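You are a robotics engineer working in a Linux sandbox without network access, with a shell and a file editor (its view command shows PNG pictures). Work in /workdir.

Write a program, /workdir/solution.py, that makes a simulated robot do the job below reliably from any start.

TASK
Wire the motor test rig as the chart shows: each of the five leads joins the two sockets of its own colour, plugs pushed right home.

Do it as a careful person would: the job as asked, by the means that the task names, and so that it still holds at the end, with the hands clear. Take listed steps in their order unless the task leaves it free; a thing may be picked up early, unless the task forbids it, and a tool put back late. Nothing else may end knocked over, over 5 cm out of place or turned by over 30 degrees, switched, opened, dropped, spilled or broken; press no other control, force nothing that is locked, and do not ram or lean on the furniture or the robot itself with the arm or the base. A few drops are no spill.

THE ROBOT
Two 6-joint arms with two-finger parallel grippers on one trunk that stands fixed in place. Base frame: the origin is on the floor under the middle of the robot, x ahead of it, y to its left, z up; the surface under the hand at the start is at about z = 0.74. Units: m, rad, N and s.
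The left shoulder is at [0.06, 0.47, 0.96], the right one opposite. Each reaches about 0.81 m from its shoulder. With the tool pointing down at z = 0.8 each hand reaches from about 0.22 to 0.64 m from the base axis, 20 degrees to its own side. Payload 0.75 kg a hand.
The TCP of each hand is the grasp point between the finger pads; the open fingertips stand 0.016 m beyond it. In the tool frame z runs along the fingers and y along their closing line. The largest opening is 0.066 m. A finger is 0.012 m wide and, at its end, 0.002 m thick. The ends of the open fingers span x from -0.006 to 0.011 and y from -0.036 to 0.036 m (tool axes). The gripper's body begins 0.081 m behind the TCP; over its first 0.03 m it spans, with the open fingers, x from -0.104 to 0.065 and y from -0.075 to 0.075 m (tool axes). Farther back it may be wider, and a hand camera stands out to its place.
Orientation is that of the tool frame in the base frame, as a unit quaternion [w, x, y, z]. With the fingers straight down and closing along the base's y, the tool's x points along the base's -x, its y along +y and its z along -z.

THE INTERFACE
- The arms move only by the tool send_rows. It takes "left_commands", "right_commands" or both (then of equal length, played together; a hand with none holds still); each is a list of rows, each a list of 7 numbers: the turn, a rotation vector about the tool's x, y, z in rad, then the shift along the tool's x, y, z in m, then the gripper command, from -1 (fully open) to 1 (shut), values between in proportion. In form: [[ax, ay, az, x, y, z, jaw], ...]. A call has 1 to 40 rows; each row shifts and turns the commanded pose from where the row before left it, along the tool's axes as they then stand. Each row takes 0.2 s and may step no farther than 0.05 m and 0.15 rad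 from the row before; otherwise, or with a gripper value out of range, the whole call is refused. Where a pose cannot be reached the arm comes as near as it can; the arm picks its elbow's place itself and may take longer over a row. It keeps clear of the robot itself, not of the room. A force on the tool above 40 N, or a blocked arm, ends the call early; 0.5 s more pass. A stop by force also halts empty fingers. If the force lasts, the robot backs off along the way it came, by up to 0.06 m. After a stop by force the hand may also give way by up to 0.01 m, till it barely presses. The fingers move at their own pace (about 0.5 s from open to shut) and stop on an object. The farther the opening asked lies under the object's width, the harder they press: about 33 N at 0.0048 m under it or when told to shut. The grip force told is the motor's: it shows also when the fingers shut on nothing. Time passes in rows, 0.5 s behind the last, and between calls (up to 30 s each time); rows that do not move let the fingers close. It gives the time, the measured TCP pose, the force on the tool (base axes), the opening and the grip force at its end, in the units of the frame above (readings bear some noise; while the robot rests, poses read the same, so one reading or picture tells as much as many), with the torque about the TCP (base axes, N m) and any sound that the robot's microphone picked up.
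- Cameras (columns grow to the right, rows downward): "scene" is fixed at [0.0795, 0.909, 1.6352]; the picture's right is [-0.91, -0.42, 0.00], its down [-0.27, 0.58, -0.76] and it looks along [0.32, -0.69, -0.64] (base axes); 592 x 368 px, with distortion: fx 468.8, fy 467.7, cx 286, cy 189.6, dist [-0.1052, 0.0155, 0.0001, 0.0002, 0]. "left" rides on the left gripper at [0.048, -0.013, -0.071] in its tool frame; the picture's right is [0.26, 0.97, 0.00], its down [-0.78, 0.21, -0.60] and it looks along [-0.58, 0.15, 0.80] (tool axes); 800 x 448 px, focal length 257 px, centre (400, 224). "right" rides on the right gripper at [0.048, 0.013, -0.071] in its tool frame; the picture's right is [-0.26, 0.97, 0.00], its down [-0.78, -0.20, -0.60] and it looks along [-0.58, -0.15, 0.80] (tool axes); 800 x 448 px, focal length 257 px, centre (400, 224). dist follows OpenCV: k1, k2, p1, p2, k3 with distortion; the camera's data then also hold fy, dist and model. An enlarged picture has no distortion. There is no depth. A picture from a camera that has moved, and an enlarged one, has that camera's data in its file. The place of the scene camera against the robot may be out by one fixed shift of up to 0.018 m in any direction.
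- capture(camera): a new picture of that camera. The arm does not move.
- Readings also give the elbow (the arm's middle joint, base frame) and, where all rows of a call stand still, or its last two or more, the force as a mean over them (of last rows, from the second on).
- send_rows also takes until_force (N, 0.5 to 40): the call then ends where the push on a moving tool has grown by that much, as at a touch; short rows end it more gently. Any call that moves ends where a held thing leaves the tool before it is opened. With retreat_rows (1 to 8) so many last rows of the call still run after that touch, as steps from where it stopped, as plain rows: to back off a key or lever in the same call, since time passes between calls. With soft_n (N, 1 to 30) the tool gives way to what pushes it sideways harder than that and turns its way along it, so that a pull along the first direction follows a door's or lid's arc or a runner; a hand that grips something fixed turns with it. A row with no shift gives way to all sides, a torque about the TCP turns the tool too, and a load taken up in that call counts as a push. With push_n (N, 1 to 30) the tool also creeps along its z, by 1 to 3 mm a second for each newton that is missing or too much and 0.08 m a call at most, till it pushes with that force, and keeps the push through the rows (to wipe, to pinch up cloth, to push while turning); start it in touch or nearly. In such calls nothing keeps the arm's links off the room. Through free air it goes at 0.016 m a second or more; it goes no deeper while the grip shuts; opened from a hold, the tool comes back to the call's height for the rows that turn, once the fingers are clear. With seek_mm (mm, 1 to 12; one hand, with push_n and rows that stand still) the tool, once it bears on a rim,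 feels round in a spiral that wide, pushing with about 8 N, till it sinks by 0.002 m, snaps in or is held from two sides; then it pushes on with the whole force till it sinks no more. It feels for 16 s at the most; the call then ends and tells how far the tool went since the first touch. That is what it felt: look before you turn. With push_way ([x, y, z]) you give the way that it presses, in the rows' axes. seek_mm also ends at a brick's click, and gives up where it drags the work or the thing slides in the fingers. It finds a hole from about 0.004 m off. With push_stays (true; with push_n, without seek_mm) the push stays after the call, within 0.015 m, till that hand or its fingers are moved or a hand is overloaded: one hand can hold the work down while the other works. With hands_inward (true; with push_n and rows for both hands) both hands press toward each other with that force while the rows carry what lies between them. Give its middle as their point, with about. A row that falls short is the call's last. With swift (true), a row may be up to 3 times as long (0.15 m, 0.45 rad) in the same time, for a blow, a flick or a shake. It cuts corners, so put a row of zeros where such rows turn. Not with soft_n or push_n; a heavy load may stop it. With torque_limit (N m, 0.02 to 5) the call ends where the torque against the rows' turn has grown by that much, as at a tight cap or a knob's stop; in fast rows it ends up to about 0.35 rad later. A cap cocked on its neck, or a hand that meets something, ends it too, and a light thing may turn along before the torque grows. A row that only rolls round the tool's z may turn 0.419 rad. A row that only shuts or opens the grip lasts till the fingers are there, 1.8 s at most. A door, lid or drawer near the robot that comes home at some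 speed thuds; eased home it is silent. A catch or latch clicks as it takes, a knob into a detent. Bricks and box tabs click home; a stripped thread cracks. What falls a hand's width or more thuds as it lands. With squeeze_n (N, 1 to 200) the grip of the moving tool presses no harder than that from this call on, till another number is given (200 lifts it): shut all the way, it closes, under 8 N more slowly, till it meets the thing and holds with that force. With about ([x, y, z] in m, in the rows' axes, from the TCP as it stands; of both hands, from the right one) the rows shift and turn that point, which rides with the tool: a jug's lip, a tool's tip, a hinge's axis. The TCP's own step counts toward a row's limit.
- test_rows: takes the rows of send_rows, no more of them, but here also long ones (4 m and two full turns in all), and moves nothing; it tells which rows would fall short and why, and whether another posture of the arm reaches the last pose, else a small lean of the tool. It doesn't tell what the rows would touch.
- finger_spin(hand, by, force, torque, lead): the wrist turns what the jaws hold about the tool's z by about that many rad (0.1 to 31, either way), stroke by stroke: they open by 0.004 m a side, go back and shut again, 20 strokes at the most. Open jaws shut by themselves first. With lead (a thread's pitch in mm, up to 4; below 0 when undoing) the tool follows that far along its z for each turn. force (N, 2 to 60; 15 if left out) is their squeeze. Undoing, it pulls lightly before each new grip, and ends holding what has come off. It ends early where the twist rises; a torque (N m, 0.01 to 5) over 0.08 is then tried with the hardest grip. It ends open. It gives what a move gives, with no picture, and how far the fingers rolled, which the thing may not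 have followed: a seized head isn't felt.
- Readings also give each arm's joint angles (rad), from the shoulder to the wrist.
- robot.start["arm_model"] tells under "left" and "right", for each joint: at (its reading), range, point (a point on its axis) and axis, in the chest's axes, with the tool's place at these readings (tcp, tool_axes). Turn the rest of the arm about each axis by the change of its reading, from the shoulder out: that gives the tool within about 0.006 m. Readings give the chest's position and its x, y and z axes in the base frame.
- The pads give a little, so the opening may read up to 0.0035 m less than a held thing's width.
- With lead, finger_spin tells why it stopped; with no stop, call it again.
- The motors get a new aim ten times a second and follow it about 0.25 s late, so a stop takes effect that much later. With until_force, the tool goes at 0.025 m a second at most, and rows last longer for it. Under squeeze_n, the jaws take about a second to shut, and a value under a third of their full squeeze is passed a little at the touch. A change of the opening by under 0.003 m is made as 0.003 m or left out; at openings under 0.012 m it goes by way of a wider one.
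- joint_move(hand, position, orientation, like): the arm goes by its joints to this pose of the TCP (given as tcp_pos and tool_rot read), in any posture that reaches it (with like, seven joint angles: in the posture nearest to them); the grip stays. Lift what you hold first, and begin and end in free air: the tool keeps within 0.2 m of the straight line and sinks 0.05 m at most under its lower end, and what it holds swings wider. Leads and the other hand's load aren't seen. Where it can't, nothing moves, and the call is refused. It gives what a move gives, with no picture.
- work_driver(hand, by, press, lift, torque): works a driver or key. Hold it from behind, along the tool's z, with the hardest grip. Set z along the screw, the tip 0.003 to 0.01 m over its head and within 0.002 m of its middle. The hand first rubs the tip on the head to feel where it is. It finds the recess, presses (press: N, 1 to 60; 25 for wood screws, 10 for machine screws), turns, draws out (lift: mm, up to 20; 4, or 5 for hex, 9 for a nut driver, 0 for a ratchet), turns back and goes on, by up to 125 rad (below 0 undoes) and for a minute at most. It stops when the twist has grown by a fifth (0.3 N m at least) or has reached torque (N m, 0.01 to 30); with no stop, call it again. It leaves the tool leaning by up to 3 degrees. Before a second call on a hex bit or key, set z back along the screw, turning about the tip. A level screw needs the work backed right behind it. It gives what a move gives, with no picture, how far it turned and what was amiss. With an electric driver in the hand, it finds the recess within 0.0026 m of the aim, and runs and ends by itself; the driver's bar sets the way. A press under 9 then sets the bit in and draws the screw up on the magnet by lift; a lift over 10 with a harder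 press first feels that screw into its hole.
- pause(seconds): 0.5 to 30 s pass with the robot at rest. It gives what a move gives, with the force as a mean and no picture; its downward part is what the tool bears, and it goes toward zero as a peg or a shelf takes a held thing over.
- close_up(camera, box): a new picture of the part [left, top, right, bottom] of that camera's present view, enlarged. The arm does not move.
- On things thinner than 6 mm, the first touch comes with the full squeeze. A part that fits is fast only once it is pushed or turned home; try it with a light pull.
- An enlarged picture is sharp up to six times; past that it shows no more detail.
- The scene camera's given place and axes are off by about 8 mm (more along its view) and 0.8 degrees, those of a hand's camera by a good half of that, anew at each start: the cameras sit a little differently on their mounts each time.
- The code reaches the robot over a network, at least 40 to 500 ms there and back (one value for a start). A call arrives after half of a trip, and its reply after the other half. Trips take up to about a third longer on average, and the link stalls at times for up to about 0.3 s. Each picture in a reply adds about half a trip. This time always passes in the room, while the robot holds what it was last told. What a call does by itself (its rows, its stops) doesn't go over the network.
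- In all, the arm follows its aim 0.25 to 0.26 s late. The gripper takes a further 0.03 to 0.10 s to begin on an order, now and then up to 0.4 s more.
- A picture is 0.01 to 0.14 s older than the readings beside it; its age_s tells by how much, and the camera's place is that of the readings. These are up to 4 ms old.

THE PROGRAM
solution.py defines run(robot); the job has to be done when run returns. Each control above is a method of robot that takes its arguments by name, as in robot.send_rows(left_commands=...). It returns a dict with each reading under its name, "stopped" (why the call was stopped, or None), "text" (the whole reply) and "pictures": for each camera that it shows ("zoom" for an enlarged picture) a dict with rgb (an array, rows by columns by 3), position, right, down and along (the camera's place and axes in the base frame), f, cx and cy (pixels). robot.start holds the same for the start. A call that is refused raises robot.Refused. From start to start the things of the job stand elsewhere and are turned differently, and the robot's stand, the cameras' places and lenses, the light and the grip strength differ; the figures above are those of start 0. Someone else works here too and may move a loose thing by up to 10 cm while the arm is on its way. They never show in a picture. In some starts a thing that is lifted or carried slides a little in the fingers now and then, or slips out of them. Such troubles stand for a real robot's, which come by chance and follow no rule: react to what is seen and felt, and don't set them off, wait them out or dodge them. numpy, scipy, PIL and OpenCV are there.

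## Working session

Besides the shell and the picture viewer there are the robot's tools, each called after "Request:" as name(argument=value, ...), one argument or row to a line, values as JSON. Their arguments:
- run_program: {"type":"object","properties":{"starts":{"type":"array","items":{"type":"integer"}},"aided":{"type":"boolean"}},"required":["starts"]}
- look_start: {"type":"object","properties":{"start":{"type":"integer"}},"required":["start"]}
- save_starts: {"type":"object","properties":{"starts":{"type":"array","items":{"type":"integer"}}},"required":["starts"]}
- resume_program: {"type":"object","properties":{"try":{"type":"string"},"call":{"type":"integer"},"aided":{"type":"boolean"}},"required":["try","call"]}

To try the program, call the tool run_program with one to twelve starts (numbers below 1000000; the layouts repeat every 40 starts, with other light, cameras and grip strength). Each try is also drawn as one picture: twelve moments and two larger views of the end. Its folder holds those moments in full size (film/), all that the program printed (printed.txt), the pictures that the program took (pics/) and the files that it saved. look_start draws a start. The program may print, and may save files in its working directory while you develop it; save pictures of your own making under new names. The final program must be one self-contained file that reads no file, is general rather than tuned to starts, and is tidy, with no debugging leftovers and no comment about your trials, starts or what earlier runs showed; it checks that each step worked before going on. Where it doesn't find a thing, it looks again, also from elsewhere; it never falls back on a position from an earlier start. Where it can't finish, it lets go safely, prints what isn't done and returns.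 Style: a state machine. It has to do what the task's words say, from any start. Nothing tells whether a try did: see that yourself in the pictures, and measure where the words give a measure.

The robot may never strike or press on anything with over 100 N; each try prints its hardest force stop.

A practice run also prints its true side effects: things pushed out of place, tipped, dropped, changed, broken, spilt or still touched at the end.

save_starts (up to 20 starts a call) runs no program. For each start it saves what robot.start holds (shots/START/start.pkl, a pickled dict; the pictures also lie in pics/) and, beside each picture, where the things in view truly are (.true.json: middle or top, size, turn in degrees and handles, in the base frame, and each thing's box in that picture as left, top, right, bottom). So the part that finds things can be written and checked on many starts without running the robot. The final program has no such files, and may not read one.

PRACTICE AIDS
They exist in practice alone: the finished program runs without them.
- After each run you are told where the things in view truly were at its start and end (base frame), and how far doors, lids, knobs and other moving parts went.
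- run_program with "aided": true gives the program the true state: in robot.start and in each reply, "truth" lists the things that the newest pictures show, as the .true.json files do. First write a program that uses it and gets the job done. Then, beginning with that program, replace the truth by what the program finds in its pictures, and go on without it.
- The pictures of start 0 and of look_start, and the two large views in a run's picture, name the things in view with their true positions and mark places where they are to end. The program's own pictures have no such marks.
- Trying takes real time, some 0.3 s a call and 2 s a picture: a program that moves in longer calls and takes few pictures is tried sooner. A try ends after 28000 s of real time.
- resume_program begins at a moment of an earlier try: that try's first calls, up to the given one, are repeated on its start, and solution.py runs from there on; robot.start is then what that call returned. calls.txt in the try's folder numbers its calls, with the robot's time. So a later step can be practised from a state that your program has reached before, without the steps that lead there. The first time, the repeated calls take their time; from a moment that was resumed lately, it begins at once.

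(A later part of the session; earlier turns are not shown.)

Request:
run_program(
  starts=[0,8,9,10,14,15,16,17,18,19,20,21],
  aided=true,
)

```text
start 0: the program ran to its end; ended at 840 s after 509 calls; force stops 0; side effects: none; picture: runs/018_start0/film.png
truly, at the start (base frame, m): blue lead middle [0.299, 0.099, 0.742]; blue plug middle [0.285, 0.267, 0.745], turned 6.0 degrees; blue plug middle [0.314, -0.07, 0.745], turned 5.0 degrees; red lead middle [0.344, 0.046, 0.742]; red plug middle [0.325, 0.214, 0.745], turned -180.0 degrees; red plug middle [0.363, -0.122, 0.745], turned -10.0 degrees; green lead middle [0.431, -0.106, 0.742]; green plug middle [0.422, 0.063, 0.745], turned -177.0 degrees; green plug middle [0.44, -0.274, 0.745], turned 4.0 degrees; black lead middle [0.453, 0.155, 0.742]; black plug middle [0.4, 0.315, 0.745], turned -162.0 degrees; black plug middle [0.508, -0.005, 0.745], turned 20.0 degrees; yellow lead middle [0.435, 0.052, 0.742]; yellow plug middle [0.404, 0.218, 0.745], turned -171.0 degrees; yellow plug middle [0.466, -0.114, 0.745], turned 47.0 degrees; scrap tray middle [0.5, -0.425, 0.751], turned -90.0 degrees
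truly, at the end (base frame, m): blue lead middle [0.477, -0.063, 0.775]; blue plug middle [0.534, 0.065, 0.778], turned -91.0 degrees; blue plug middle [0.534, -0.186, 0.778], turned -40.0 degrees; red lead middle [0.45, 0.189, 0.765]; red plug middle [0.534, 0.271, 0.778], turned 17.0 degrees; red plug middle [0.534, 0.106, 0.778], turned 91.0 degrees; green lead middle [0.447, -0.08, 0.763]; green plug middle [0.534, -0.017, 0.778], turned 91.0 degrees; green plug middle [0.534, -0.145, 0.778], turned -152.0 degrees; black lead middle [0.445, 0.188, 0.761]; black plug middle [0.534, 0.23, 0.778], turned -74.0 degrees; black plug middle [0.534, 0.147, 0.778], turned 96.0 degrees; yellow lead middle [0.447, -0.04, 0.76]; yellow plug middle [0.534, 0.024, 0.778], turned -90.0 degrees; yellow plug middle [0.534, -0.104, 0.778], turned -89.0 degrees; clutch nut middle [0.36, -0.52, 0.746], turned -90.0 degrees
seated 10 picks 10 troubles 0 real 824 cpu 20

start 8: the program ran to its end; ended at 763 s after 476 calls; force stops 0; side effects: none; picture: runs/018_start8/film.png
truly, at the start (base frame, m): blue lead middle [0.315, -0.112, 0.742]; blue plug middle [0.337, 0.056, 0.745], turned -7.0 degrees; blue plug middle [0.294, -0.279, 0.745], turned -7.0 degrees; red lead middle [0.366, 0.051, 0.742]; red plug middle [0.366, 0.22, 0.745], turned 174.0 degrees; red plug middle [0.366, -0.118, 0.745], turned 2.0 degrees; green lead middle [0.391, -0.107, 0.742]; green plug middle [0.391, 0.062, 0.745], turned -180.0 degrees; green plug middle [0.393, -0.276, 0.745], turned 1.0 degrees; black lead middle [0.438, -0.088, 0.742]; black plug middle [0.44, 0.081, 0.745], turned 179.0 degrees; black plug middle [0.437, -0.257, 0.745], turned 0.0 degrees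; yellow lead middle [0.499, -0.193, 0.742]; yellow plug middle [0.514, -0.025, 0.745], turned 173.0 degrees; yellow plug middle [0.485, -0.362, 0.745], turned -4.0 degrees
truly, at the end (base frame, m): blue lead middle [0.477, -0.163, 0.772]; blue plug middle [0.534, -0.035, 0.778], turned 92.0 degrees; blue plug middle [0.534, -0.286, 0.778], turned -115.0 degrees; red lead middle [0.45, 0.088, 0.766]; red plug middle [0.534, 0.171, 0.778], turned -40.0 degrees; red plug middle [0.534, 0.006, 0.778], turned 90.0 degrees; green lead middle [0.447, -0.18, 0.761]; green plug middle [0.534, -0.117, 0.778], turned 88.0 degrees; green plug middle [0.534, -0.245, 0.778], turned 96.0 degrees; black lead middle [0.446, 0.089, 0.76]; black plug middle [0.534, 0.13, 0.778], turned -87.0 degrees; black plug middle [0.534, 0.047, 0.778], turned 89.0 degrees; yellow lead middle [0.447, -0.146, 0.76]; yellow plug middle [0.534, -0.076, 0.778], turned 90.0 degrees; yellow plug middle [0.534, -0.204, 0.778], turned 65.0 degrees; clutch nut middle [0.36, -0.62, 0.746], turned -90.0 degrees
seated 10 picks 12 troubles 0 real 803 cpu 23

start 9: the program ran to its end; ended at 2561 s after 1385 calls; force stops 6, the hardest at 41 N; side effects: none; picture: runs/018_start9/film.png
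truly, at the start (base frame, m): blue lead middle [0.253, -0.02, 0.742]; blue plug middle [0.239, 0.149, 0.745], turned 5.0 degrees; blue plug middle [0.267, -0.188, 0.745], turned 5.0 degrees; red lead middle [0.428, -0.202, 0.742]; red plug middle [0.457, -0.035, 0.745], turned 164.0 degrees; red plug middle [0.399, -0.368, 0.745], turned -8.0 degrees; green lead middle [0.332, -0.154, 0.743]; green plug middle [0.351, 0.014, 0.746], turned -29.0 degrees; green plug middle [0.315, -0.322, 0.745], turned 175.0 degrees; black lead middle [0.355, -0.08, 0.742]; black plug middle [0.331, 0.087, 0.745], turned -174.0 degrees; black plug middle [0.381, -0.247, 0.745], turned 9.0 degrees; yellow lead middle [0.401, -0.038, 0.742]; yellow plug middle [0.381, 0.13, 0.745], turned -175.0 degrees; yellow plug middle [0.422, -0.205, 0.745], turned 8.0 degrees; wiring chart middle [0.695, -0.11, 0.873], turned -90.0 degrees
truly, at the end (base frame, m): blue lead middle [0.439, -0.217, 0.778]; blue plug middle [0.484, -0.085, 0.778], turned 62.0 degrees; blue plug middle [0.484, -0.336, 0.778], turned 91.0 degrees; red lead middle [0.444, 0.005, 0.779]; red plug middle [0.484, 0.12, 0.778], turned -88.0 degrees; red plug middle [0.483, -0.044, 0.778], turned -90.0 degrees; green lead middle [0.447, -0.174, 0.782]; green plug middle [0.482, -0.166, 0.778], turned -91.0 degrees; green plug middle [0.484, -0.294, 0.778], turned 86.0 degrees; black lead middle [0.449, 0.078, 0.777]; black plug middle [0.484, 0.079, 0.778], turned -83.0 degrees; black plug middle [0.483, -0.003, 0.778], turned -90.0 degrees; yellow lead middle [0.425, -0.151, 0.776]; yellow plug middle [0.484, -0.126, 0.778], turned -22.0 degrees; yellow plug middle [0.484, -0.254, 0.778], turned -93.0 degrees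; scrap tray middle [0.45, -0.575, 0.751], turned -90.0 degrees
fetch: stopped in row 5 (right hand): the held thing left the tool; the commanded pose is now the measured one
fetch: stopped in row 14 (left hand): the force on the tool passed its limit at 40 N (the readings are from after the stop); the commanded pose is now the measured one
fetch: stopped in row 8 (left hand): the force on the tool passed its limit at 40 N (the readings are from after the stop); the commanded pose is now the measured one
fetch: stopped in row 8 (left hand): the force on the tool passed its limit at 40 N (the readings are from after the stop); the commanded pose is now the measured one
fetch: stopped in row 2 (right hand): the force on the tool passed its limit at 41 N (the readings are from after the stop); the commanded pose is now the measured one
fetch: stopped in row 6 (left hand): the force on the tool passed its limit at 40 N (the readings are from after the stop); the commanded pose is now the measured one
fetch: stopped in row 2 (right hand): the force on the tool passed its limit at 40 N (the readings are from after the stop); the commanded pose is now the measured one
not done: socket 4 from the left (red, +) has no plug
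seated 9 picks 24 troubles 7 real 2387 cpu 65

start 10: the program ran to its end; ended at 980 s after 628 calls; force stops 0; side effects: none; picture: runs/018_start10/film.png
truly, at the start (base frame, m): blue lead middle [0.268, -0.114, 0.742]; blue plug middle [0.291, 0.053, 0.745], turned -7.0 degrees; blue plug middle [0.245, -0.282, 0.745], turned -8.0 degrees; red lead middle [0.453, -0.007, 0.742]; red plug middle [0.459, 0.162, 0.745], turned 96.0 degrees; red plug middle [0.445, -0.176, 0.745], turned 25.0 degrees; green lead middle [0.363, -0.115, 0.742]; green plug middle [0.36, 0.054, 0.745], turned -179.0 degrees; green plug middle [0.368, -0.284, 0.745], turned 3.0 degrees; black lead middle [0.391, 0.004, 0.742]; black plug middle [0.404, 0.173, 0.745], turned 175.0 degrees; black plug middle [0.378, -0.164, 0.745], turned -4.0 degrees; yellow lead middle [0.428, -0.106, 0.742]; yellow plug middle [0.439, 0.062, 0.745], turned 173.0 degrees; yellow plug middle [0.419, -0.275, 0.745], turned 0.0 degrees; wiring chart middle [0.697, -0.13, 0.873], turned -90.0 degrees
truly, at the end (base frame, m): blue lead middle [0.427, -0.159, 0.767]; blue plug middle [0.484, -0.035, 0.778], turned 89.0 degrees; blue plug middle [0.484, -0.286, 0.778], turned 86.0 degrees; red lead middle [0.402, 0.089, 0.763]; red plug middle [0.484, 0.171, 0.778], turned 86.0 degrees; red plug middle [0.484, 0.006, 0.778], turned 88.0 degrees; green lead middle [0.397, -0.188, 0.762]; green plug middle [0.484, -0.117, 0.778], turned 84.0 degrees; green plug middle [0.484, -0.245, 0.778], turned 85.0 degrees; black lead middle [0.394, 0.09, 0.757]; black plug middle [0.484, 0.13, 0.778], turned 27.0 degrees; black plug middle [0.484, 0.047, 0.778], turned -91.0 degrees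; yellow lead middle [0.445, -0.116, 0.767]; yellow plug middle [0.484, -0.076, 0.778], turned 92.0 degrees; yellow plug middle [0.484, -0.204, 0.778], turned -90.0 degrees; clutch nut middle [0.31, -0.62, 0.746], turned -90.0 degrees
lift: stopped in row 7 (right hand): the held thing left the tool; the commanded pose is now the measured one
seated 10 picks 19 troubles 1 real 1066 cpu 31

start 14: the program ran to its end; ended at 872 s after 500 calls; force stops 0; side effects: none; picture: runs/018_start14/film.png
truly, at the start (base frame, m): blue lead middle [0.323, -0.068, 0.742]; blue plug middle [0.333, 0.101, 0.745], turned -3.0 degrees; blue plug middle [0.312, -0.236, 0.745], turned -4.0 degrees; red lead middle [0.389, 0.114, 0.742]; red plug middle [0.404, 0.283, 0.745], turned 173.0 degrees; red plug middle [0.374, -0.054, 0.745], turned -3.0 degrees; green lead middle [0.411, -0.117, 0.742]; green plug middle [0.421, 0.052, 0.745], turned 94.0 degrees; green plug middle [0.402, -0.286, 0.745], turned -2.0 degrees; black lead middle [0.425, 0.035, 0.742]; black plug middle [0.411, 0.203, 0.745], turned -176.0 degrees; black plug middle [0.441, -0.133, 0.745], turned 6.0 degrees; yellow lead middle [0.477, -0.075, 0.742]; yellow plug middle [0.486, 0.094, 0.745], turned 175.0 degrees; yellow plug middle [0.469, -0.244, 0.745], turned -2.0 degrees
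truly, at the end (base frame, m): blue lead middle [0.476, -0.113, 0.775]; blue plug middle [0.534, 0.015, 0.778], turned 92.0 degrees; blue plug middle [0.534, -0.236, 0.778], turned -86.0 degrees; red lead middle [0.451, 0.138, 0.763]; red plug middle [0.534, 0.221, 0.778], turned -80.0 degrees; red plug middle [0.534, 0.057, 0.778], turned 89.0 degrees; green lead middle [0.447, -0.13, 0.763]; green plug middle [0.534, -0.067, 0.778], turned 92.0 degrees; green plug middle [0.534, -0.195, 0.778], turned -90.0 degrees; black lead middle [0.451, 0.152, 0.769]; black plug middle [0.534, 0.18, 0.778], turned -96.0 degrees; black plug middle [0.534, 0.097, 0.778], turned 91.0 degrees; yellow lead middle [0.448, -0.092, 0.759]; yellow plug middle [0.534, -0.026, 0.778], turned -90.0 degrees; yellow plug middle [0.534, -0.154, 0.778], turned 89.0 degrees; clutch nut middle [0.36, -0.57, 0.746], turned -90.0 degrees
seated 10 picks 11 troubles 0 real 849 cpu 22

start 15: the program ran to its end; ended at 942 s after 516 calls; force stops 0; side effects: none; picture: runs/018_start15/film.png
truly, at the start (base frame, m): blue lead middle [0.374, -0.071, 0.742]; blue plug middle [0.329, 0.092, 0.745], turned 16.0 degrees; blue plug middle [0.419, -0.234, 0.745], turned 15.0 degrees; red lead middle [0.501, 0.154, 0.743]; red plug middle [0.456, 0.316, 0.745], turned -166.0 degrees; red plug middle [0.539, -0.01, 0.746], turned 8.0 degrees; green lead middle [0.387, 0.082, 0.742]; green plug middle [0.379, 0.251, 0.745], turned -177.0 degrees; green plug middle [0.396, -0.087, 0.745], turned 4.0 degrees; black lead middle [0.433, 0.028, 0.742]; black plug middle [0.431, 0.197, 0.745], turned 180.0 degrees; black plug middle [0.436, -0.141, 0.745], turned 2.0 degrees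; yellow lead middle [0.51, 0.087, 0.743]; yellow plug middle [0.528, 0.253, 0.745], turned -179.0 degrees; yellow plug middle [0.473, -0.077, 0.745], turned -5.0 degrees
truly, at the end (base frame, m): blue lead middle [0.477, -0.063, 0.771]; blue plug middle [0.534, 0.065, 0.778], turned -91.0 degrees; blue plug middle [0.534, -0.186, 0.778], turned -148.0 degrees; red lead middle [0.474, 0.153, 0.769]; red plug middle [0.534, 0.27, 0.778], turned -93.0 degrees; red plug middle [0.534, 0.106, 0.778], turned 92.0 degrees; green lead middle [0.446, -0.079, 0.765]; green plug middle [0.534, -0.017, 0.778], turned 90.0 degrees; green plug middle [0.534, -0.145, 0.778], turned 91.0 degrees; black lead middle [0.445, 0.184, 0.758]; black plug middle [0.533, 0.23, 0.778], turned -43.0 degrees; black plug middle [0.534, 0.147, 0.778], turned -137.0 degrees; yellow lead middle [0.467, -0.008, 0.759]; yellow plug middle [0.534, 0.024, 0.778], turned -91.0 degrees; yellow plug middle [0.534, -0.104, 0.778], turned -91.0 degrees; clutch nut middle [0.36, -0.52, 0.746], turned -90.0 degrees
seated 10 picks 12 troubles 0 real 933 cpu 28

start 16: the program ran to its end; ended at 796 s after 491 calls; force stops 0; side effects: none; picture: runs/018_start16/film.png
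truly, at the start (base frame, m): blue lead middle [0.328, 0.102, 0.743]; blue plug middle [0.312, 0.269, 0.745], turned -176.0 degrees; blue plug middle [0.316, -0.065, 0.745], turned -152.0 degrees; red lead middle [0.34, 0.007, 0.743]; red plug middle [0.306, 0.171, 0.746], turned 15.0 degrees; red plug middle [0.346, -0.16, 0.745], turned -175.0 degrees; green lead middle [0.512, -0.041, 0.742]; green plug middle [0.517, 0.128, 0.745], turned 179.0 degrees; green plug middle [0.51, -0.209, 0.745], turned -2.0 degrees; black lead middle [0.424, 0.118, 0.742]; black plug middle [0.408, 0.287, 0.745], turned -175.0 degrees; black plug middle [0.441, -0.05, 0.745], turned 6.0 degrees; yellow lead middle [0.506, 0.079, 0.744]; yellow plug middle [0.492, 0.247, 0.745], turned -177.0 degrees; yellow plug middle [0.529, -0.089, 0.745], turned -44.0 degrees; scrap tray middle [0.5, -0.425, 0.751], turned -90.0 degrees
truly, at the end (base frame, m): blue lead middle [0.476, -0.061, 0.774]; blue plug middle [0.534, 0.065, 0.778], turned -90.0 degrees; blue plug middle [0.534, -0.186, 0.778], turned -89.0 degrees; red lead middle [0.45, 0.189, 0.765]; red plug middle [0.534, 0.271, 0.778], turned -86.0 degrees; red plug middle [0.534, 0.107, 0.778], turned 87.0 degrees; green lead middle [0.506, -0.113, 0.756]; green plug middle [0.534, -0.017, 0.778], turned 97.0 degrees; green plug middle [0.534, -0.145, 0.778], turned -90.0 degrees; black lead middle [0.445, 0.186, 0.76]; black plug middle [0.534, 0.23, 0.778], turned -111.0 degrees; black plug middle [0.534, 0.147, 0.778], turned 76.0 degrees; yellow lead middle [0.47, -0.043, 0.767]; yellow plug middle [0.534, 0.024, 0.778], turned -89.0 degrees; yellow plug middle [0.534, -0.104, 0.778], turned -89.0 degrees; clutch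 nut middle [0.36, -0.52, 0.746], turned -90.0 degrees
seated 10 picks 12 troubles 0 real 823 cpu 24

start 17: the program ran to its end; ended at 733 s after 452 calls; force stops 0; side effects: none; picture: runs/018_start17/film.png
truly, at the start (base frame, m): blue lead middle [0.332, -0.1, 0.742]; blue plug middle [0.338, 0.068, 0.745], turned -1.0 degrees; blue plug middle [0.326, -0.269, 0.745], turned -11.0 degrees; red lead middle [0.369, -0.063, 0.742]; red plug middle [0.377, 0.106, 0.745], turned 172.0 degrees; red plug middle [0.361, -0.231, 0.745], turned -1.0 degrees; green lead middle [0.394, -0.191, 0.742]; green plug middle [0.396, -0.022, 0.745], turned 179.0 degrees; green plug middle [0.394, -0.36, 0.745], turned 1.0 degrees; black lead middle [0.428, -0.066, 0.742]; black plug middle [0.434, 0.103, 0.745], turned 177.0 degrees; black plug middle [0.423, -0.235, 0.745], turned -1.0 degrees; yellow lead middle [0.489, -0.22, 0.742]; yellow plug middle [0.527, -0.055, 0.745], turned 165.0 degrees; yellow plug middle [0.452, -0.385, 0.745], turned -12.0 degrees; wiring chart middle [0.747, -0.069, 0.873], turned -89.0 degrees
truly, at the end (base frame, m): blue lead middle [0.477, -0.213, 0.775]; blue plug middle [0.534, -0.085, 0.778], turned 92.0 degrees; blue plug middle [0.534, -0.336, 0.778], turned 89.0 degrees; red lead middle [0.45, 0.038, 0.765]; red plug middle [0.534, 0.121, 0.778], turned -86.0 degrees; red plug middle [0.534, -0.044, 0.778], turned -89.0 degrees; green lead middle [0.447, -0.231, 0.761]; green plug middle [0.534, -0.167, 0.778], turned -57.0 degrees; green plug middle [0.534, -0.295, 0.778], turned 93.0 degrees; black lead middle [0.444, 0.032, 0.759]; black plug middle [0.534, 0.08, 0.778], turned -90.0 degrees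; black plug middle [0.534, -0.003, 0.778], turned -89.0 degrees; yellow lead middle [0.449, -0.195, 0.761]; yellow plug middle [0.534, -0.126, 0.778], turned 89.0 degrees; yellow plug middle [0.534, -0.254, 0.778], turned 101.0 degrees; clutch nut middle [0.36, -0.67, 0.746], turned -90.0 degrees
seated 10 picks 11 troubles 0 real 763 cpu 19

start 18: the program ran to its end; ended at 1153 s after 827 calls; force stops 0; side effects: none; picture: runs/018_start18/film.png
truly, at the start (base frame, m): blue lead middle [0.324, 0.004, 0.742]; blue plug middle [0.343, 0.172, 0.745], turned -6.0 degrees; blue plug middle [0.306, -0.164, 0.745], turned -6.0 degrees; red lead middle [0.411, 0.074, 0.742]; red plug middle [0.463, 0.234, 0.745], turned 145.0 degrees; red plug middle [0.377, -0.093, 0.745], turned 121.0 degrees; green lead middle [0.408, -0.141, 0.742]; green plug middle [0.407, 0.028, 0.745], turned 179.0 degrees; green plug middle [0.41, -0.31, 0.745], turned 2.0 degrees; black lead middle [0.461, -0.149, 0.742]; black plug middle [0.44, 0.019, 0.745], turned -173.0 degrees; black plug middle [0.484, -0.316, 0.745], turned 7.0 degrees; yellow lead middle [0.501, 0.016, 0.742]; yellow plug middle [0.521, 0.184, 0.745], turned 168.0 degrees; yellow plug middle [0.487, -0.152, 0.745], turned -4.0 degrees; wiring chart middle [0.748, -0.052, 0.873], turned -91.0 degrees
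truly, at the end (base frame, m): blue lead middle [0.503, -0.175, 0.778]; blue plug middle [0.533, -0.036, 0.778], turned -88.0 degrees; blue plug middle [0.534, -0.286, 0.778], turned -89.0 degrees; red lead middle [0.449, 0.087, 0.764]; red plug middle [0.534, 0.171, 0.778], turned 63.0 degrees; red plug middle [0.534, 0.007, 0.778], turned 89.0 degrees; green lead middle [0.446, -0.18, 0.764]; green plug middle [0.534, -0.117, 0.778], turned 80.0 degrees; green plug middle [0.534, -0.245, 0.778], turned 124.0 degrees; black lead middle [0.445, 0.088, 0.758]; black plug middle [0.534, 0.13, 0.778], turned -83.0 degrees; black plug middle [0.534, 0.047, 0.778], turned -90.0 degrees; yellow lead middle [0.448, -0.134, 0.768]; yellow plug middle [0.534, -0.076, 0.778], turned 94.0 degrees; yellow plug middle [0.534, -0.204, 0.778], turned 96.0 degrees; clutch nut middle [0.36, -0.62, 0.746], turned -90.0 degrees
seated 10 picks 18 troubles 0 real 1468 cpu 37

start 19: the program ran to its end; ended at 1194 s after 664 calls; force stops 0; side effects: none; picture: runs/018_start19/film.png
truly, at the start (base frame, m): blue lead middle [0.254, 0.046, 0.742]; blue plug middle [0.236, 0.214, 0.745], turned 7.0 degrees; blue plug middle [0.272, -0.122, 0.745], turned 6.0 degrees; red lead middle [0.324, 0.046, 0.742]; red plug middle [0.317, 0.215, 0.745], turned 177.0 degrees; red plug middle [0.331, -0.123, 0.745], turned 4.0 degrees; green lead middle [0.46, -0.143, 0.742]; green plug middle [0.481, 0.024, 0.745], turned 173.0 degrees; green plug middle [0.44, -0.311, 0.745], turned -6.0 degrees; black lead middle [0.414, 0.048, 0.742]; black plug middle [0.426, 0.214, 0.745], turned -170.0 degrees; black plug middle [0.389, -0.117, 0.745], turned -14.0 degrees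; yellow lead middle [0.41, 0.043, 0.744]; yellow plug middle [0.363, 0.206, 0.745], turned 24.0 degrees; yellow plug middle [0.455, -0.121, 0.745], turned -173.0 degrees; wiring chart middle [0.693, -0.009, 0.873], turned -90.0 degrees
truly, at the end (base frame, m): blue lead middle [0.426, -0.113, 0.776]; blue plug middle [0.484, 0.015, 0.778], turned 93.0 degrees; blue plug middle [0.484, -0.236, 0.778], turned -102.0 degrees; red lead middle [0.401, 0.141, 0.761]; red plug middle [0.484, 0.221, 0.778], turned -96.0 degrees; red plug middle [0.484, 0.056, 0.778], turned 91.0 degrees; green lead middle [0.397, -0.121, 0.765]; green plug middle [0.484, -0.067, 0.778], turned 90.0 degrees; green plug middle [0.484, -0.195, 0.778], turned 90.0 degrees; black lead middle [0.393, 0.14, 0.765]; black plug middle [0.484, 0.18, 0.778], turned 85.0 degrees; black plug middle [0.484, 0.097, 0.778], turned 91.0 degrees; yellow lead middle [0.397, -0.094, 0.76]; yellow plug middle [0.484, -0.026, 0.778], turned 90.0 degrees; yellow plug middle [0.484, -0.154, 0.778], turned 106.0 degrees; clutch nut middle [0.31, -0.57, 0.746], turned -90.0 degrees
seated 10 picks 18 troubles 0 real 1161 cpu 40

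start 20: the program ran to its end; ended at 1769 s after 1081 calls; force stops 0; side effects: none; picture: runs/018_start20/film.png
truly, at the start (base frame, m): blue lead middle [0.273, -0.028, 0.742]; blue plug middle [0.28, 0.141, 0.745], turned -2.0 degrees; blue plug middle [0.266, -0.197, 0.745], turned -2.0 degrees; red lead middle [0.32, 0.099, 0.742]; red plug middle [0.331, 0.268, 0.745], turned 170.0 degrees; red plug middle [0.309, -0.069, 0.745], turned -4.0 degrees; green lead middle [0.35, 0.206, 0.742]; green plug middle [0.344, 0.375, 0.745], turned -178.0 degrees; green plug middle [0.357, 0.037, 0.745], turned 3.0 degrees; black lead middle [0.473, 0.15, 0.742]; black plug middle [0.459, 0.318, 0.745], turned -176.0 degrees; black plug middle [0.489, -0.019, 0.745], turned 6.0 degrees; yellow lead middle [0.44, -0.036, 0.742]; yellow plug middle [0.448, 0.133, 0.745], turned 176.0 degrees; yellow plug middle [0.434, -0.205, 0.745], turned -1.0 degrees
truly, at the end (base frame, m): blue lead middle [0.43, -0.015, 0.778]; blue plug middle [0.483, 0.115, 0.778], turned -88.0 degrees; blue plug middle [0.484, -0.136, 0.778], turned -89.0 degrees; red lead middle [0.4, 0.24, 0.766]; red plug middle [0.484, 0.321, 0.778], turned 92.0 degrees; red plug middle [0.484, 0.156, 0.778], turned 87.0 degrees; green lead middle [0.407, -0.018, 0.76]; green plug middle [0.482, 0.033, 0.778], turned -90.0 degrees; green plug middle [0.484, -0.095, 0.778], turned 89.0 degrees; black lead middle [0.396, 0.232, 0.76]; black plug middle [0.484, 0.28, 0.778], turned -91.0 degrees; black plug middle [0.484, 0.197, 0.778], turned -90.0 degrees; yellow lead middle [0.407, 0.034, 0.76]; yellow plug middle [0.484, 0.074, 0.778], turned -85.0 degrees; yellow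 plug middle [0.484, -0.054, 0.778], turned -91.0 degrees; clutch nut middle [0.31, -0.47, 0.746], turned -90.0 degrees
survey: the rig isn't seen well
carry: the arm is held back
seated 10 picks 30 troubles 2 real 1765 cpu 52

start 21: the program ran to its end; ended at 916 s after 526 calls; force stops 0; side effects: none; picture: runs/018_start21/film.png
truly, at the start (base frame, m): blue lead middle [0.338, -0.198, 0.742]; blue plug middle [0.322, -0.031, 0.745], turned -8.0 degrees; blue plug middle [0.359, -0.365, 0.745], turned -8.0 degrees; red lead middle [0.345, -0.126, 0.744]; red plug middle [0.369, 0.041, 0.745], turned -160.0 degrees; red plug middle [0.326, -0.292, 0.745], turned -28.0 degrees; green lead middle [0.439, 0.014, 0.745]; green plug middle [0.494, 0.174, 0.745], turned 161.0 degrees; green plug middle [0.406, -0.151, 0.745], turned -10.0 degrees; black lead middle [0.474, 0.029, 0.742]; black plug middle [0.438, 0.192, 0.745], turned -167.0 degrees; black plug middle [0.511, -0.136, 0.745], turned 9.0 degrees; yellow lead middle [0.531, -0.126, 0.743]; yellow plug middle [0.514, 0.044, 0.745], turned 167.0 degrees; yellow plug middle [0.514, -0.294, 0.745], turned 11.0 degrees
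truly, at the end (base frame, m): blue lead middle [0.478, -0.163, 0.771]; blue plug middle [0.534, -0.035, 0.778], turned 89.0 degrees; blue plug middle [0.534, -0.286, 0.778], turned 90.0 degrees; red lead middle [0.463, 0.109, 0.761]; red plug middle [0.534, 0.17, 0.778], turned 84.0 degrees; red plug middle [0.534, 0.006, 0.778], turned 90.0 degrees; green lead middle [0.454, -0.17, 0.759]; green plug middle [0.534, -0.117, 0.778], turned 90.0 degrees; green plug middle [0.534, -0.245, 0.778], turned 90.0 degrees; black lead middle [0.457, 0.107, 0.758]; black plug middle [0.534, 0.13, 0.778], turned -88.0 degrees; black plug middle [0.534, 0.047, 0.778], turned -91.0 degrees; yellow lead middle [0.46, -0.119, 0.757]; yellow plug middle [0.534, -0.076, 0.778], turned 93.0 degrees; yellow plug middle [0.534, -0.204, 0.778], turned 90.0 degrees; clutch nut middle [0.36, -0.62, 0.746], turned -90.0 degrees
seated 10 picks 14 troubles 0 real 977 cpu 28
```

```bash
cd /workdir && wc -l src/*.py && python3 tmp/ev.py '018_*' | cut -c1-220 | head -300
```

```text
  155 src/00_head.py
  145 src/10_view.py
   60 src/15_fingers.py
  180 src/20_rig.py
  196 src/30_plug.py
   66 src/35_cord.py
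  152 src/40_arm.py
  176 src/50_station.py
  165 src/60_plan.py
   96 src/70_bench.py
  481 src/80_job.py
    4 src/90_run.py
 1876 total
== 018_start0 bla2 yel7 s yel5 
  189 take black 383.7 382.5 81 -> 1 left 22 0; grip 19 off -2.7 0.6 0.8 w 0.0096; line; MISS; line; in; push
   gre8 gre6 
  307 take red 326.2 210.7 96 -> 0 left 17 0; grip 19 off -0.7 -0.4 0.4 w 0.0096; line; MISS; line; MISS; line; in; push
   s red3 blu9 s blu4 
  509 END picks 10 troubles 0
== 018_start10 gre8 red0 yel5 bla1 s bla2 blu4 
  260 take yellow 424.1 -268.5 -91 -> 7 right 17 8; buried
  265 take red 443.0 -108.4 -66 -> 3 right 22 24; grip 19 off -0.0 0.4 3.1 w 0.0099; 273 STOP stopped in row 7 (right hand): the held thing left the tool; the commanded pose is now the
   s 
  284 take yellow 423.6 -269.4 -80 -> 7 right 27 0; buried
   gre6 
  322 fetch red 416.9 -95.2; fetch cost 1.3 least 1.0 21; pinch right 386.0 -1.2 heading 85 tilt 28 off 2.0 2.7 -0.1 w 0.0022 to 396.3 78.1; drawn w 0.0022
   s 
  346 take yellow 423.2 -270.2 -79 -> 7 right 27 0; buried
  349 fetch yellow 423.0 -268.3; fetch cost 0.8 least 0.8 17; pinch right 420.2 -234.8 heading -79 tilt 15 off 0.9 0.4 -2.6 w 0.0019 to 307.2 -197.5; drawn w 0.0019
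   s 
  369 take yellow 313.0 -238.9 -74 -> 7 right 22 0; grip 19 off -0.2 0.0 0.6 w 0.0099; line(p34 0.7 tip -23.8,-1.1,14.4); lay 302.2 -115.0 1
  394 fetch red 411.5 -47.3; fetch cost 0.8 least 0.8 22; pinch left 376.1 21.8 heading -81 tilt 15 off -1.5 -0.0 -0.4 w 0.0022 to 367.0 72.4; drawn w 0.0022
   s red3 
  446 take yellow 296.9 -143.0 -27 -> 7 right 17 0; grip 16 off -1.7 1.0 3.3 w 0.0099; line(p-11 0.77 tip -21.3,0.5,-2.3); line; in; push
  485 take blue 268.2 -217.0 -108 -> 9 right 17 -8; grip 19 off -0.5 -1.4 1.5 w 0.0099; line; in; push; 549 socket -0.1 0.0 -2.0 -2.0; 552 socket -0.1 0.0 -2.0 -2.0; 555 socket -0.1 0.0 14.0 14.0
   s gre8 
  628 END picks 19 troubles 1
== 018_start14 yel7 bla1 
  121 take green 406.2 -281.0 -92 -> 8 right 22 0; grip 19 off -2.1 -0.3 -0.9 w 0.0099; line; MISS; line; in; push
  170 take red 403.8 280.8 85 -> 0 left 22 0; grip 19 off -1.9 -0.1 1.9 w 0.0099; line; MISS; line; in; push
   blu9 yel5 
  287 fetch black 438.8 -89.0; fetch cost 2.3 least 2.0 23; pinch left 451.3 109.0 heading -88 tilt 15 off 0.5 -1.2 1.4 w 0.0011 to 447.2 213.2; drawn w 0.0011
   s s bla2 gre6 red3 blu4 
  500 END picks 11 troubles 0
== 018_start15 s 
  99 fetch red None; fetch cost 2.6 least 0.9 24; pinch left 506.7 159.7 heading -43 tilt 15 off 3.2 -0.5 1.2 w 0.0021 to 269.6 141.9; drawn w 0.0021
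   s gre8 yel7 blu9 red3 s bla1 yel5 red0 
  365 fetch black 430.5 -37.7; fetch cost 1.1 least 0.8 22; pinch left 431.5 13.4 heading -78 tilt 28 off 0.4 0.5 -0.8 w 0.0021 to 416.1 114.2; drawn w 0.0018
   s bla2 gre6 blu4 
  516 END picks 12 troubles 0
== 018_start16 yel5 bla1 gre6 bla2 
  190 fetch green 487.0 -217.3; fetch cost 1.5 least 0.7 3; pinch right 511.6 -183.6 heading 70 tilt 28 off 1.3 -1.0 -0.6 w 0.0014 to 416.6 -156.1; drawn w 0.0014
   s 
  216 fetch yellow 537.4 -206.8; fetch cost 5.8 least 1.1 21; pinch right 528.0 -109.1 heading -21 tilt 28 off 1.5 0.3 -0.4 w 0.0014 to 417.1 -7.3; drawn w 0.0014
   s yel7 gre8 blu4 
  341 take blue 304.8 -99.0 -90 -> 9 right 17 -8; grip 19 off 0.0 0.1 1.6 w 0.0102; line(p12 0.86 tip -20.0,-0.6,3.5); line; in; push
   red0 s red3 
  491 END picks 12 troubles 0
== 018_start17 yel5 gre6 bla1 red0 
  177 fetch black 431.6 -191.7; fetch cost 0.9 least 0.9 23; pinch right 415.4 -124.8 heading 104 tilt 15 off -0.9 0.4 -0.6 w 0.0019 to 414.8 -32.8; drawn w 0.0019
   s 
  199 take black 424.7 -110.2 -53 -> 2 right 22 8; grip 19 off -0.3 -3.0 1.4 w 0.0099; line; MISS; line; MISS; line; in; push
   yel7 gre8 red3 blu9 blu4 
  452 END picks 11 troubles 0
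== 018_start18 yel7 gre6 
  117 take red 460.6 226.0 75 -> 0 left 22 0; grip 19 off -1.6 -0.2 1.7 w 0.0097; line; MISS; line; in; push
  165 take black 437.3 9.8 97 -> 1 right 32 -8 relay; grip 19 off -2.0 -1.8 0.5 w 0.0097; lay 350.7 30.3 45
   bla1 blu4 yel5 s 
  315 fetch black None; fetch cost 1.3 least 1.2 16; pinch right 409.3 -88.0 heading 98 tilt 28 off -0.8 0.8 -0.3 w 0.0016 to 411.0 39.9; drawn w 0.0016
   s bla2 gre8 
  400 take blue 263.1 -215.4 -154 -> 9 right 17 8; grip 19 off -0.0 0.3 -0.2 w 0.0097; line; line; line; line; line; line; lay 348.5 -189.2 -46
  456 take blue 345.3 -198.9 -46 -> 9 right 22 0; grip 23 off -0.4 -1.0 1.9 w 0.0103; line; line; line; MISS; line; line; line; lay 348.4 -189.2 -46
  522 take blue 349.8 -198.2 -52 -> 9 right 27 0; grip 16 off -0.7 -1.5 -0.1 w 0.0099; line; line; line; line; line; line; lay 348.3 -189.3 -46
  577 fetch red 374.4 -72.8; fetch cost 0.5 least 0.5 22; pinch right 382.5 -27.8 heading 94 tilt 15 off -0.3 -1.8 -3.6 w 0.0023 to 410.1 12.8; drawn w 0.0023
   s red3 
  629 fetch blue 347.4 -191.4; fetch cost 500.0 least 1000.0 0
  639 take blue 347.5 -190.7 -49 -> 9 right 22 0; grip 23 off 1.0 -0.4 1.3 w 0.0103; line; line; line; line; line; line; lay 344.7 -120.1 -1
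  694 take blue 345.2 -134.6 -44 -> 9 right 12 0; grip 16 off -1.5 -1.0 -0.1 w 0.0101; line; line; line; line; line; line; lay 344.4 -120.4 -1
  749 fetch blue 341.1 -131.6; fetch cost 500.0 least 1000.0 0
  760 take blue 341.2 -131.8 -53 -> 9 right 17 0; grip 23 off 0.5 1.3 0.8 w 0.0103; line; in; push; 811 socket 0.94 0.96 1.0 2.2
  827 END picks 18 troubles 0
== 018_start19 
  50 fetch green 478.9 18.2; fetch cost 3.2 least 1.1 24; pinch right 467.3 -54.9 heading 41 tilt 28 off 2.3 2.9 0.7 w 0.0 to 333.5 94.7; drawn w 0.0
   s 
  85 fetch green 479.0 15.7; fetch cost 3.7 least 1.2 24; pinch right 441.1 -240.1 heading 87 tilt 40 off 1.0 0.1 -1.8 w 0.0013 to 302.6 -358.7; drawn w 0.0011
   s bla1 yel7 
  180 take green 435.7 -131.2 60 -> 6 right 12 -16; gone
   s 
  185 take green 430.4 -119.8 58 -> 6 right 17 0; gone
   s 
  190 take green 430.6 -119.7 57 -> 6 right 22 0; gone
   s red3 
  232 take blue 271.2 -120.0 -83 -> 9 right 17 0; grip 19 off -1.9 -2.9 0.3 w 0.0098; line; MISS; line; in; push
  280 fetch green 433.6 -130.2; fetch cost 1.0 least 1.0 24; pinch right 416.8 -161.4 heading 67 tilt 15 off -0.4 0.1 -2.6 w 0.0 to 393.6 8.5; drawn w 0.0
   s 
  337 fetch black None; fetch cost 2.3 least 1.9 13; pinch left 380.7 27.4 heading -102 tilt 28 off 2.6 -0.0 1.3 w 0.0014 to 391.6 273.2; drawn w 0.0014
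   s 
  386 fetch black None; fetch cost 1.5 least 1.0 14; pinch left 363.6 146.6 heading 83 tilt 15 off 0.3 1.4 1.5 w 0.0014 to 302.4 218.9; drawn w 0.0013
   yel5 gre6 s gre8 bla2 blu4 red0 
  664 END picks 18 troubles 0
== 018_start20 s 
  116 fetch black None; fetch cost 3.8 least 1.3 24; pinch left 464.7 241.7 heading 54 tilt 28 off 3.6 -0.5 0.2 w 0.0015 to 279.6 378.6; drawn w 0.0015
   s yel5 gre6 bla2 s 
  260 take red 332.9 266.4 87 -> 0 left 17 0; buried
   red3 s bla1 red0 blu4 
  412 take yellow 413.7 -101.3 -61 -> 7 right 22 8; grip 19 off -0.9 -2.3 0.7 w 0.0099; line(p-0 0.33 tip -20.7,0.9,0.4); line(p-0 0.32 tip -19.5,1.3,0.6); lay 384.5 -42.9 1
  443 take yellow 382.4 -60.8 -24 -> 7 right 27 0; grip 23 off 0.3 0.9 0.6 w 0.0103; line(p-0 0.24 tip -19.7,0.4,0.2); line(p-0 0.28 tip -21.0,0.5,-0.0); lay 384.5 -42.9 1
  474 take yellow 389.3 -57.9 -18 -> 7 right 17 0; grip 16 off -0.8 0.2 0.7 w 0.0103; line(p0 0.32 tip -19.2,1.2,-0.7); line(p0 0.32 tip -19.5,-0.3,0.5); lay 384.5 -42.9 1
  505 take green 340.1 13.5 -106 -> 8 left 27 0; grip 19 off -1.9 2.0 -0.6 w 0.0099
   s 
  525 take green 446.3 -58.2 23 -> 8 right 22 0; grip 23 off -0.5 1.1 1.1 w 0.0097; line(p-0 0.0 tip -19.1,0.3,0.0); line(p-0 0.0 tip -18.7,0.4,0.6); lay 385.1 -123.0 1
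  556 take green 390.1 -134.0 -13 -> 8 right 17 0; grip 16 off -0.5 0.1 0.4 w 0.0103; line(p0 0.0 tip -19.8,1.4,-0.2); line(p0 0.34 tip -18.6,0.3,-0.0); lay 384.6 -83.1 1
  587 fetch green 384.1 -89.9; fetch cost 1.1 least 1.1 16; pinch right 382.0 -54.7 heading 39 tilt 15 off 0.6 0.1 -2.3 w 0.0013 to 281.2 21.2; drawn w 0.0013
   s 
  607 fetch yellow 340.0 -95.7; fetch cost 1.1 least 1.1 18; pinch left 303.9 -21.3 heading -82 tilt 15 off -0.4 0.5 -3.4 w 0.0021 to 398.2 43.4; drawn w 0.0021
   s 
  628 take yellow 376.5 -48.8 -54 -> 7 right 22 8; grip 23 off 0.4 0.2 1.0 w 0.0097; line(p-0 0.22 tip -21.0,0.6,-0.8); line(p-0 0.27 tip -20.3,0.4,0.4); lay 384.2 -43.1 1
  660 take yellow 389.9 -61.3 -12 -> 7 right 32 0; grip 16 off -0.8 -1.3 0.3 w 0.0099; line(p-3 0.49 tip -21.9,-0.8,0.0); MISS; line; MISS; line; in; push
  726 fetch green 347.9 -58.6; fetch cost 1.2 least 1.2 14; pinch left 365.4 21.0 heading -105 tilt 15 off -0.1 0.8 -2.0 w 0.0019 to 306.0 103.2; drawn w 0.0019
   s 
  749 fetch green 356.5 6.2; fetch cost 2.7 least 2.7 14; pinch left 369.7 48.9 heading -48 tilt 15 off 0.7 -0.2 -2.7 w 0.0021 to 370.4 194.2; drawn w 0.0021
  774 take blue 302.3 -15.7 -85 -> 9 right 17 8; grip 19 off 0.1 -0.4 0.5 w 0.0099; line(p0 0.32 tip -19.3,0.8,0.4); line(p0 0.28 tip -19.2,0.6,-0.5); lay 384.0 -83.3 1
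  805 take blue 383.3 -93.5 -12 -> 9 right 22 0; grip 23 off -1.1 -1.3 0.1 w 0.0099; line(p-0 0.27 tip -18.9,1.3,0.4); line(p-0 0.13 tip -18.3,0.5,-0.2); lay 383.9 -83.4 1
  836 take blue 389.7 -90.0 -5 -> 9 right 27 0; grip 16 off -0.6 0.5 0.3 w 0.0099; line(p-0 0.27 tip -19.4,0.9,-0.1); line(p-46 0.55 tip -27.2,0.7,-20.7); lay 383.8 -83.4 1
  867 take green 377.8 51.9 -80 -> 8 left 27 -8; gone
  874 fetch blue 377.5 -102.7; fetch cost 2.1 least 1.3 20; pinch left 360.6 -10.5 heading -78 tilt 15 off 0.4 1.1 -2.0 w 0.0017 to 368.0 222.9; drawn w 0.0015
   s gre8 
  936 take blue 258.9 109.5 -99 -> 9 left 22 -8 relay; grip 23 off -1.0 1.6 -1.3 w 0.0097; lay 303.2 -4.2 1
  954 take blue 309.0 5.0 -29 -> 9 right 12 8; grip 23 off -0.2 1.2 -0.0 w 0.0099; line(p0 0.18 tip -19.3,0.8,-0.7); line(p0 0.0 tip -19.2,-0.2,0.1); lay 303.5 -44.2 1
  986 take blue 313.8 -53.6 -20 -> 9 right 22 0; grip 16 off -0.9 -1.3 -0.5 w 0.0099; line; MISS; line; MISS; line; in; push
  1081 END picks 30 troubles 2
== 018_start21 yel7 gre8 blu9 s bla1 red0 
  220 fetch black 504.1 -123.0; fetch cost 2.2 least 0.6 21; pinch right 497.9 -77.8 heading 82 tilt 15 off 2.4 2.3 -0.2 w 0.0021 to 414.4 -70.5; drawn w 0.002
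   s blu4 gre6 
  315 fetch yellow 459.2 65.6; fetch cost 2.0 least 1.9 21; pinch right 419.7 -12.4 heading 79 tilt 28 off -0.7 0.8 -2.0 w 0.002 to 443.8 -74.4; drawn w 0.002
   s 
  336 fetch black 414.5 -137.6; fetch cost 2.8 least 2.6 18; pinch left 456.0 51.5 heading -76 tilt 28 off -0.7 -2.1 1.2 w 0.0022 to 473.9 193.8; drawn w 0.0022
   s yel5 red3 s 
  435 fetch black 450.9 -55.9; fetch cost 1.6 least 0.7 20; pinch left 454.3 6.7 heading -72 tilt 28 off 0.3 -0.2 -1.1 w 0.002 to 354.1 -16.4; drawn w 0.002
   s bla2 
  526 END picks 14 troubles 0
== 018_start8 yel5 gre6 bla1 s red0 blu9 
  216 fetch black 417.9 -129.8; fetch cost 0.5 least 0.5 23; pinch right 416.4 -84.5 heading 100 tilt 15 off 0.6 1.7 -0.7 w 0.0023 to 448.3 -41.2; drawn w 0.0023
   s gre8 
  273 fetch black 455.2 -91.5; fetch cost 1.4 least 0.6 22; pinch left 405.3 -0.1 heading -78 tilt 28 off -0.0 0.2 0.2 w 0.0019 to 419.3 73.2; drawn w 0.0019
   s yel7 bla2 blu4 
  398 take red 370.1 -77.2 -102 -> 3 left 27 8; grip 19 off -1.6 0.2 1.3 w 0.0099; line; MISS; line; in; push
  476 END picks 12 troubles 0
== 018_start9 gre6 yel5 bla1 
  158 fetch red 463.6 -48.5; fetch cost 1.3 least 0.7 24; pinch right 460.8 -84.7 heading 63 tilt 15 off 1.6 1.0 -0.3 w 0.0018 to 373.0 -39.8; 172 STOP stopped in row 5 (right hand): the held thing left the tool; the com
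   s blu9 
  225 take red 473.9 -55.7 63 -> 0 right 22 -8 relay; gone
   s 
  230 take red 474.2 -55.1 63 -> 0 right 17 -8 relay; grip 16 off 1.1 2.4 3.8 w 0.0096; lay 312.2 57.8 44
   s 
  250 take black 313.8 -164.6 -100 -> 2 right 22 -8; grip 19 off -0.8 1.0 2.4 w 0.0098; line; MISS; line; in; push
   red3 yel7 
  365 take green 317.0 -256.4 -101 -> 8 right 22 -8; grip 16 off -1.6 -0.1 0.2 w 0.0098; line(p12 0.95 tip -20.1,1.7,4.9); line; in; push
   s 
  414 take blue 296.2 -135.1 149 -> 4 right 22 0; grip 19 off -2.7 -1.9 0.1 w 0.0096; line; MISS; line; MISS; line; in; push
  477 fetch red 331.6 71.3; fetch cost 0.5 least 0.5 14; pinch left 347.8 28.8 heading -76 tilt 15 off -1.2 -0.6 -1.7 w 0.0012 to 312.0 -18.8; drawn w 0.0012
   s 
  504 take red 281.4 31.4 145 -> 0 left 17 0; grip 19 off -1.3 1.7 0.8 w 0.0096; line; line; line; line; line; line; lay 388.5 107.4 -1
  559 fetch red 406.8 76.3; fetch cost 500.0 least 1000.0 0
  569 fetch red 406.6 75.9; fetch cost 500.0 least 1000.0 0
  579 take red 406.6 76.2 -50 -> 0 left 17 0; grip 19 off -1.2 -3.3 2.6 w 0.01; line; line; in; push; 630 socket 0.36 0.19 9.0 8.0; 633 socket 0.44 0.24 11.0 9.5; 636 socket 0.43 0.24 10.0 10.1; 645 socket 0.44 0.51 5.0 
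   s 
  743 fetch red None; fetch cost 16.9 least 11.5 10; pinch left 441.1 -65.8 heading -45 tilt 40 off 9.4 -1.2 9.3 w 0.0028 to 428.9 227.2; 761 STOP  stopped in row 14 (left hand): the force on the tool passed its limit at
   s 
  798 fetch red None; fetch cost 18.3 least 12.5 10; pinch left 437.0 -64.7 heading -53 tilt 40 off 3.8 0.5 1.1 w 0.0004 to 429.2 227.4; 816 STOP  stopped in row 8 (left hand): the force on the tool passed its limit at 4
   s 
  854 fetch red None; fetch cost 18.3 least 13.0 9; pinch left 435.7 -43.7 heading -66 tilt 28 off 0.3 -2.5 1.1 w 0.0 to 431.2 224.4; 872 STOP  stopped in row 8 (left hand): the force on the tool passed its limit at 40 N
   s 
  910 fetch red None; fetch cost 6.4 least 1.0 12; 919 STOP  stopped in row 2 (right hand): the force on the tool passed its limit at 41 N (the readin; 947 socket 0.46 0.63 6.0 4.3; NOSNAP(14.8); 967 socket 0.51 0.35 10.
   s 
  1006 fetch red None; fetch cost 18.2 least 16.5 10; pinch left 442.5 3.4 heading -70 tilt 28 off 1.4 -1.7 -0.2 w 0.0 to 431.2 164.2; 1024 STOP  stopped in row 6 (left hand): the force on the tool passed its limit at 40
   s 
  1064 fetch red None; fetch cost 500.0 least 1000.0 10
   s 
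  1110 fetch red None; fetch cost 500.0 least 1000.0 8
   s 
  1158 fetch red None; fetch cost 6.5 least 3.8 13; 1175 STOP  stopped in row 2 (right hand): the force on the tool passed its limit at 40 N (the readin
   s 
  1244 fetch red None; fetch cost 500.0 least 1000.0 8
   s 
  1286 fetch red None; fetch cost 500.0 least 1000.0 10
   s 
  1332 fetch red None; fetch cost 500.0 least 1000.0 10
   s 
  1378 fetch red None; fetch cost 500.0 least 1000.0 10
  1385 END picks 24 troubles 7
```

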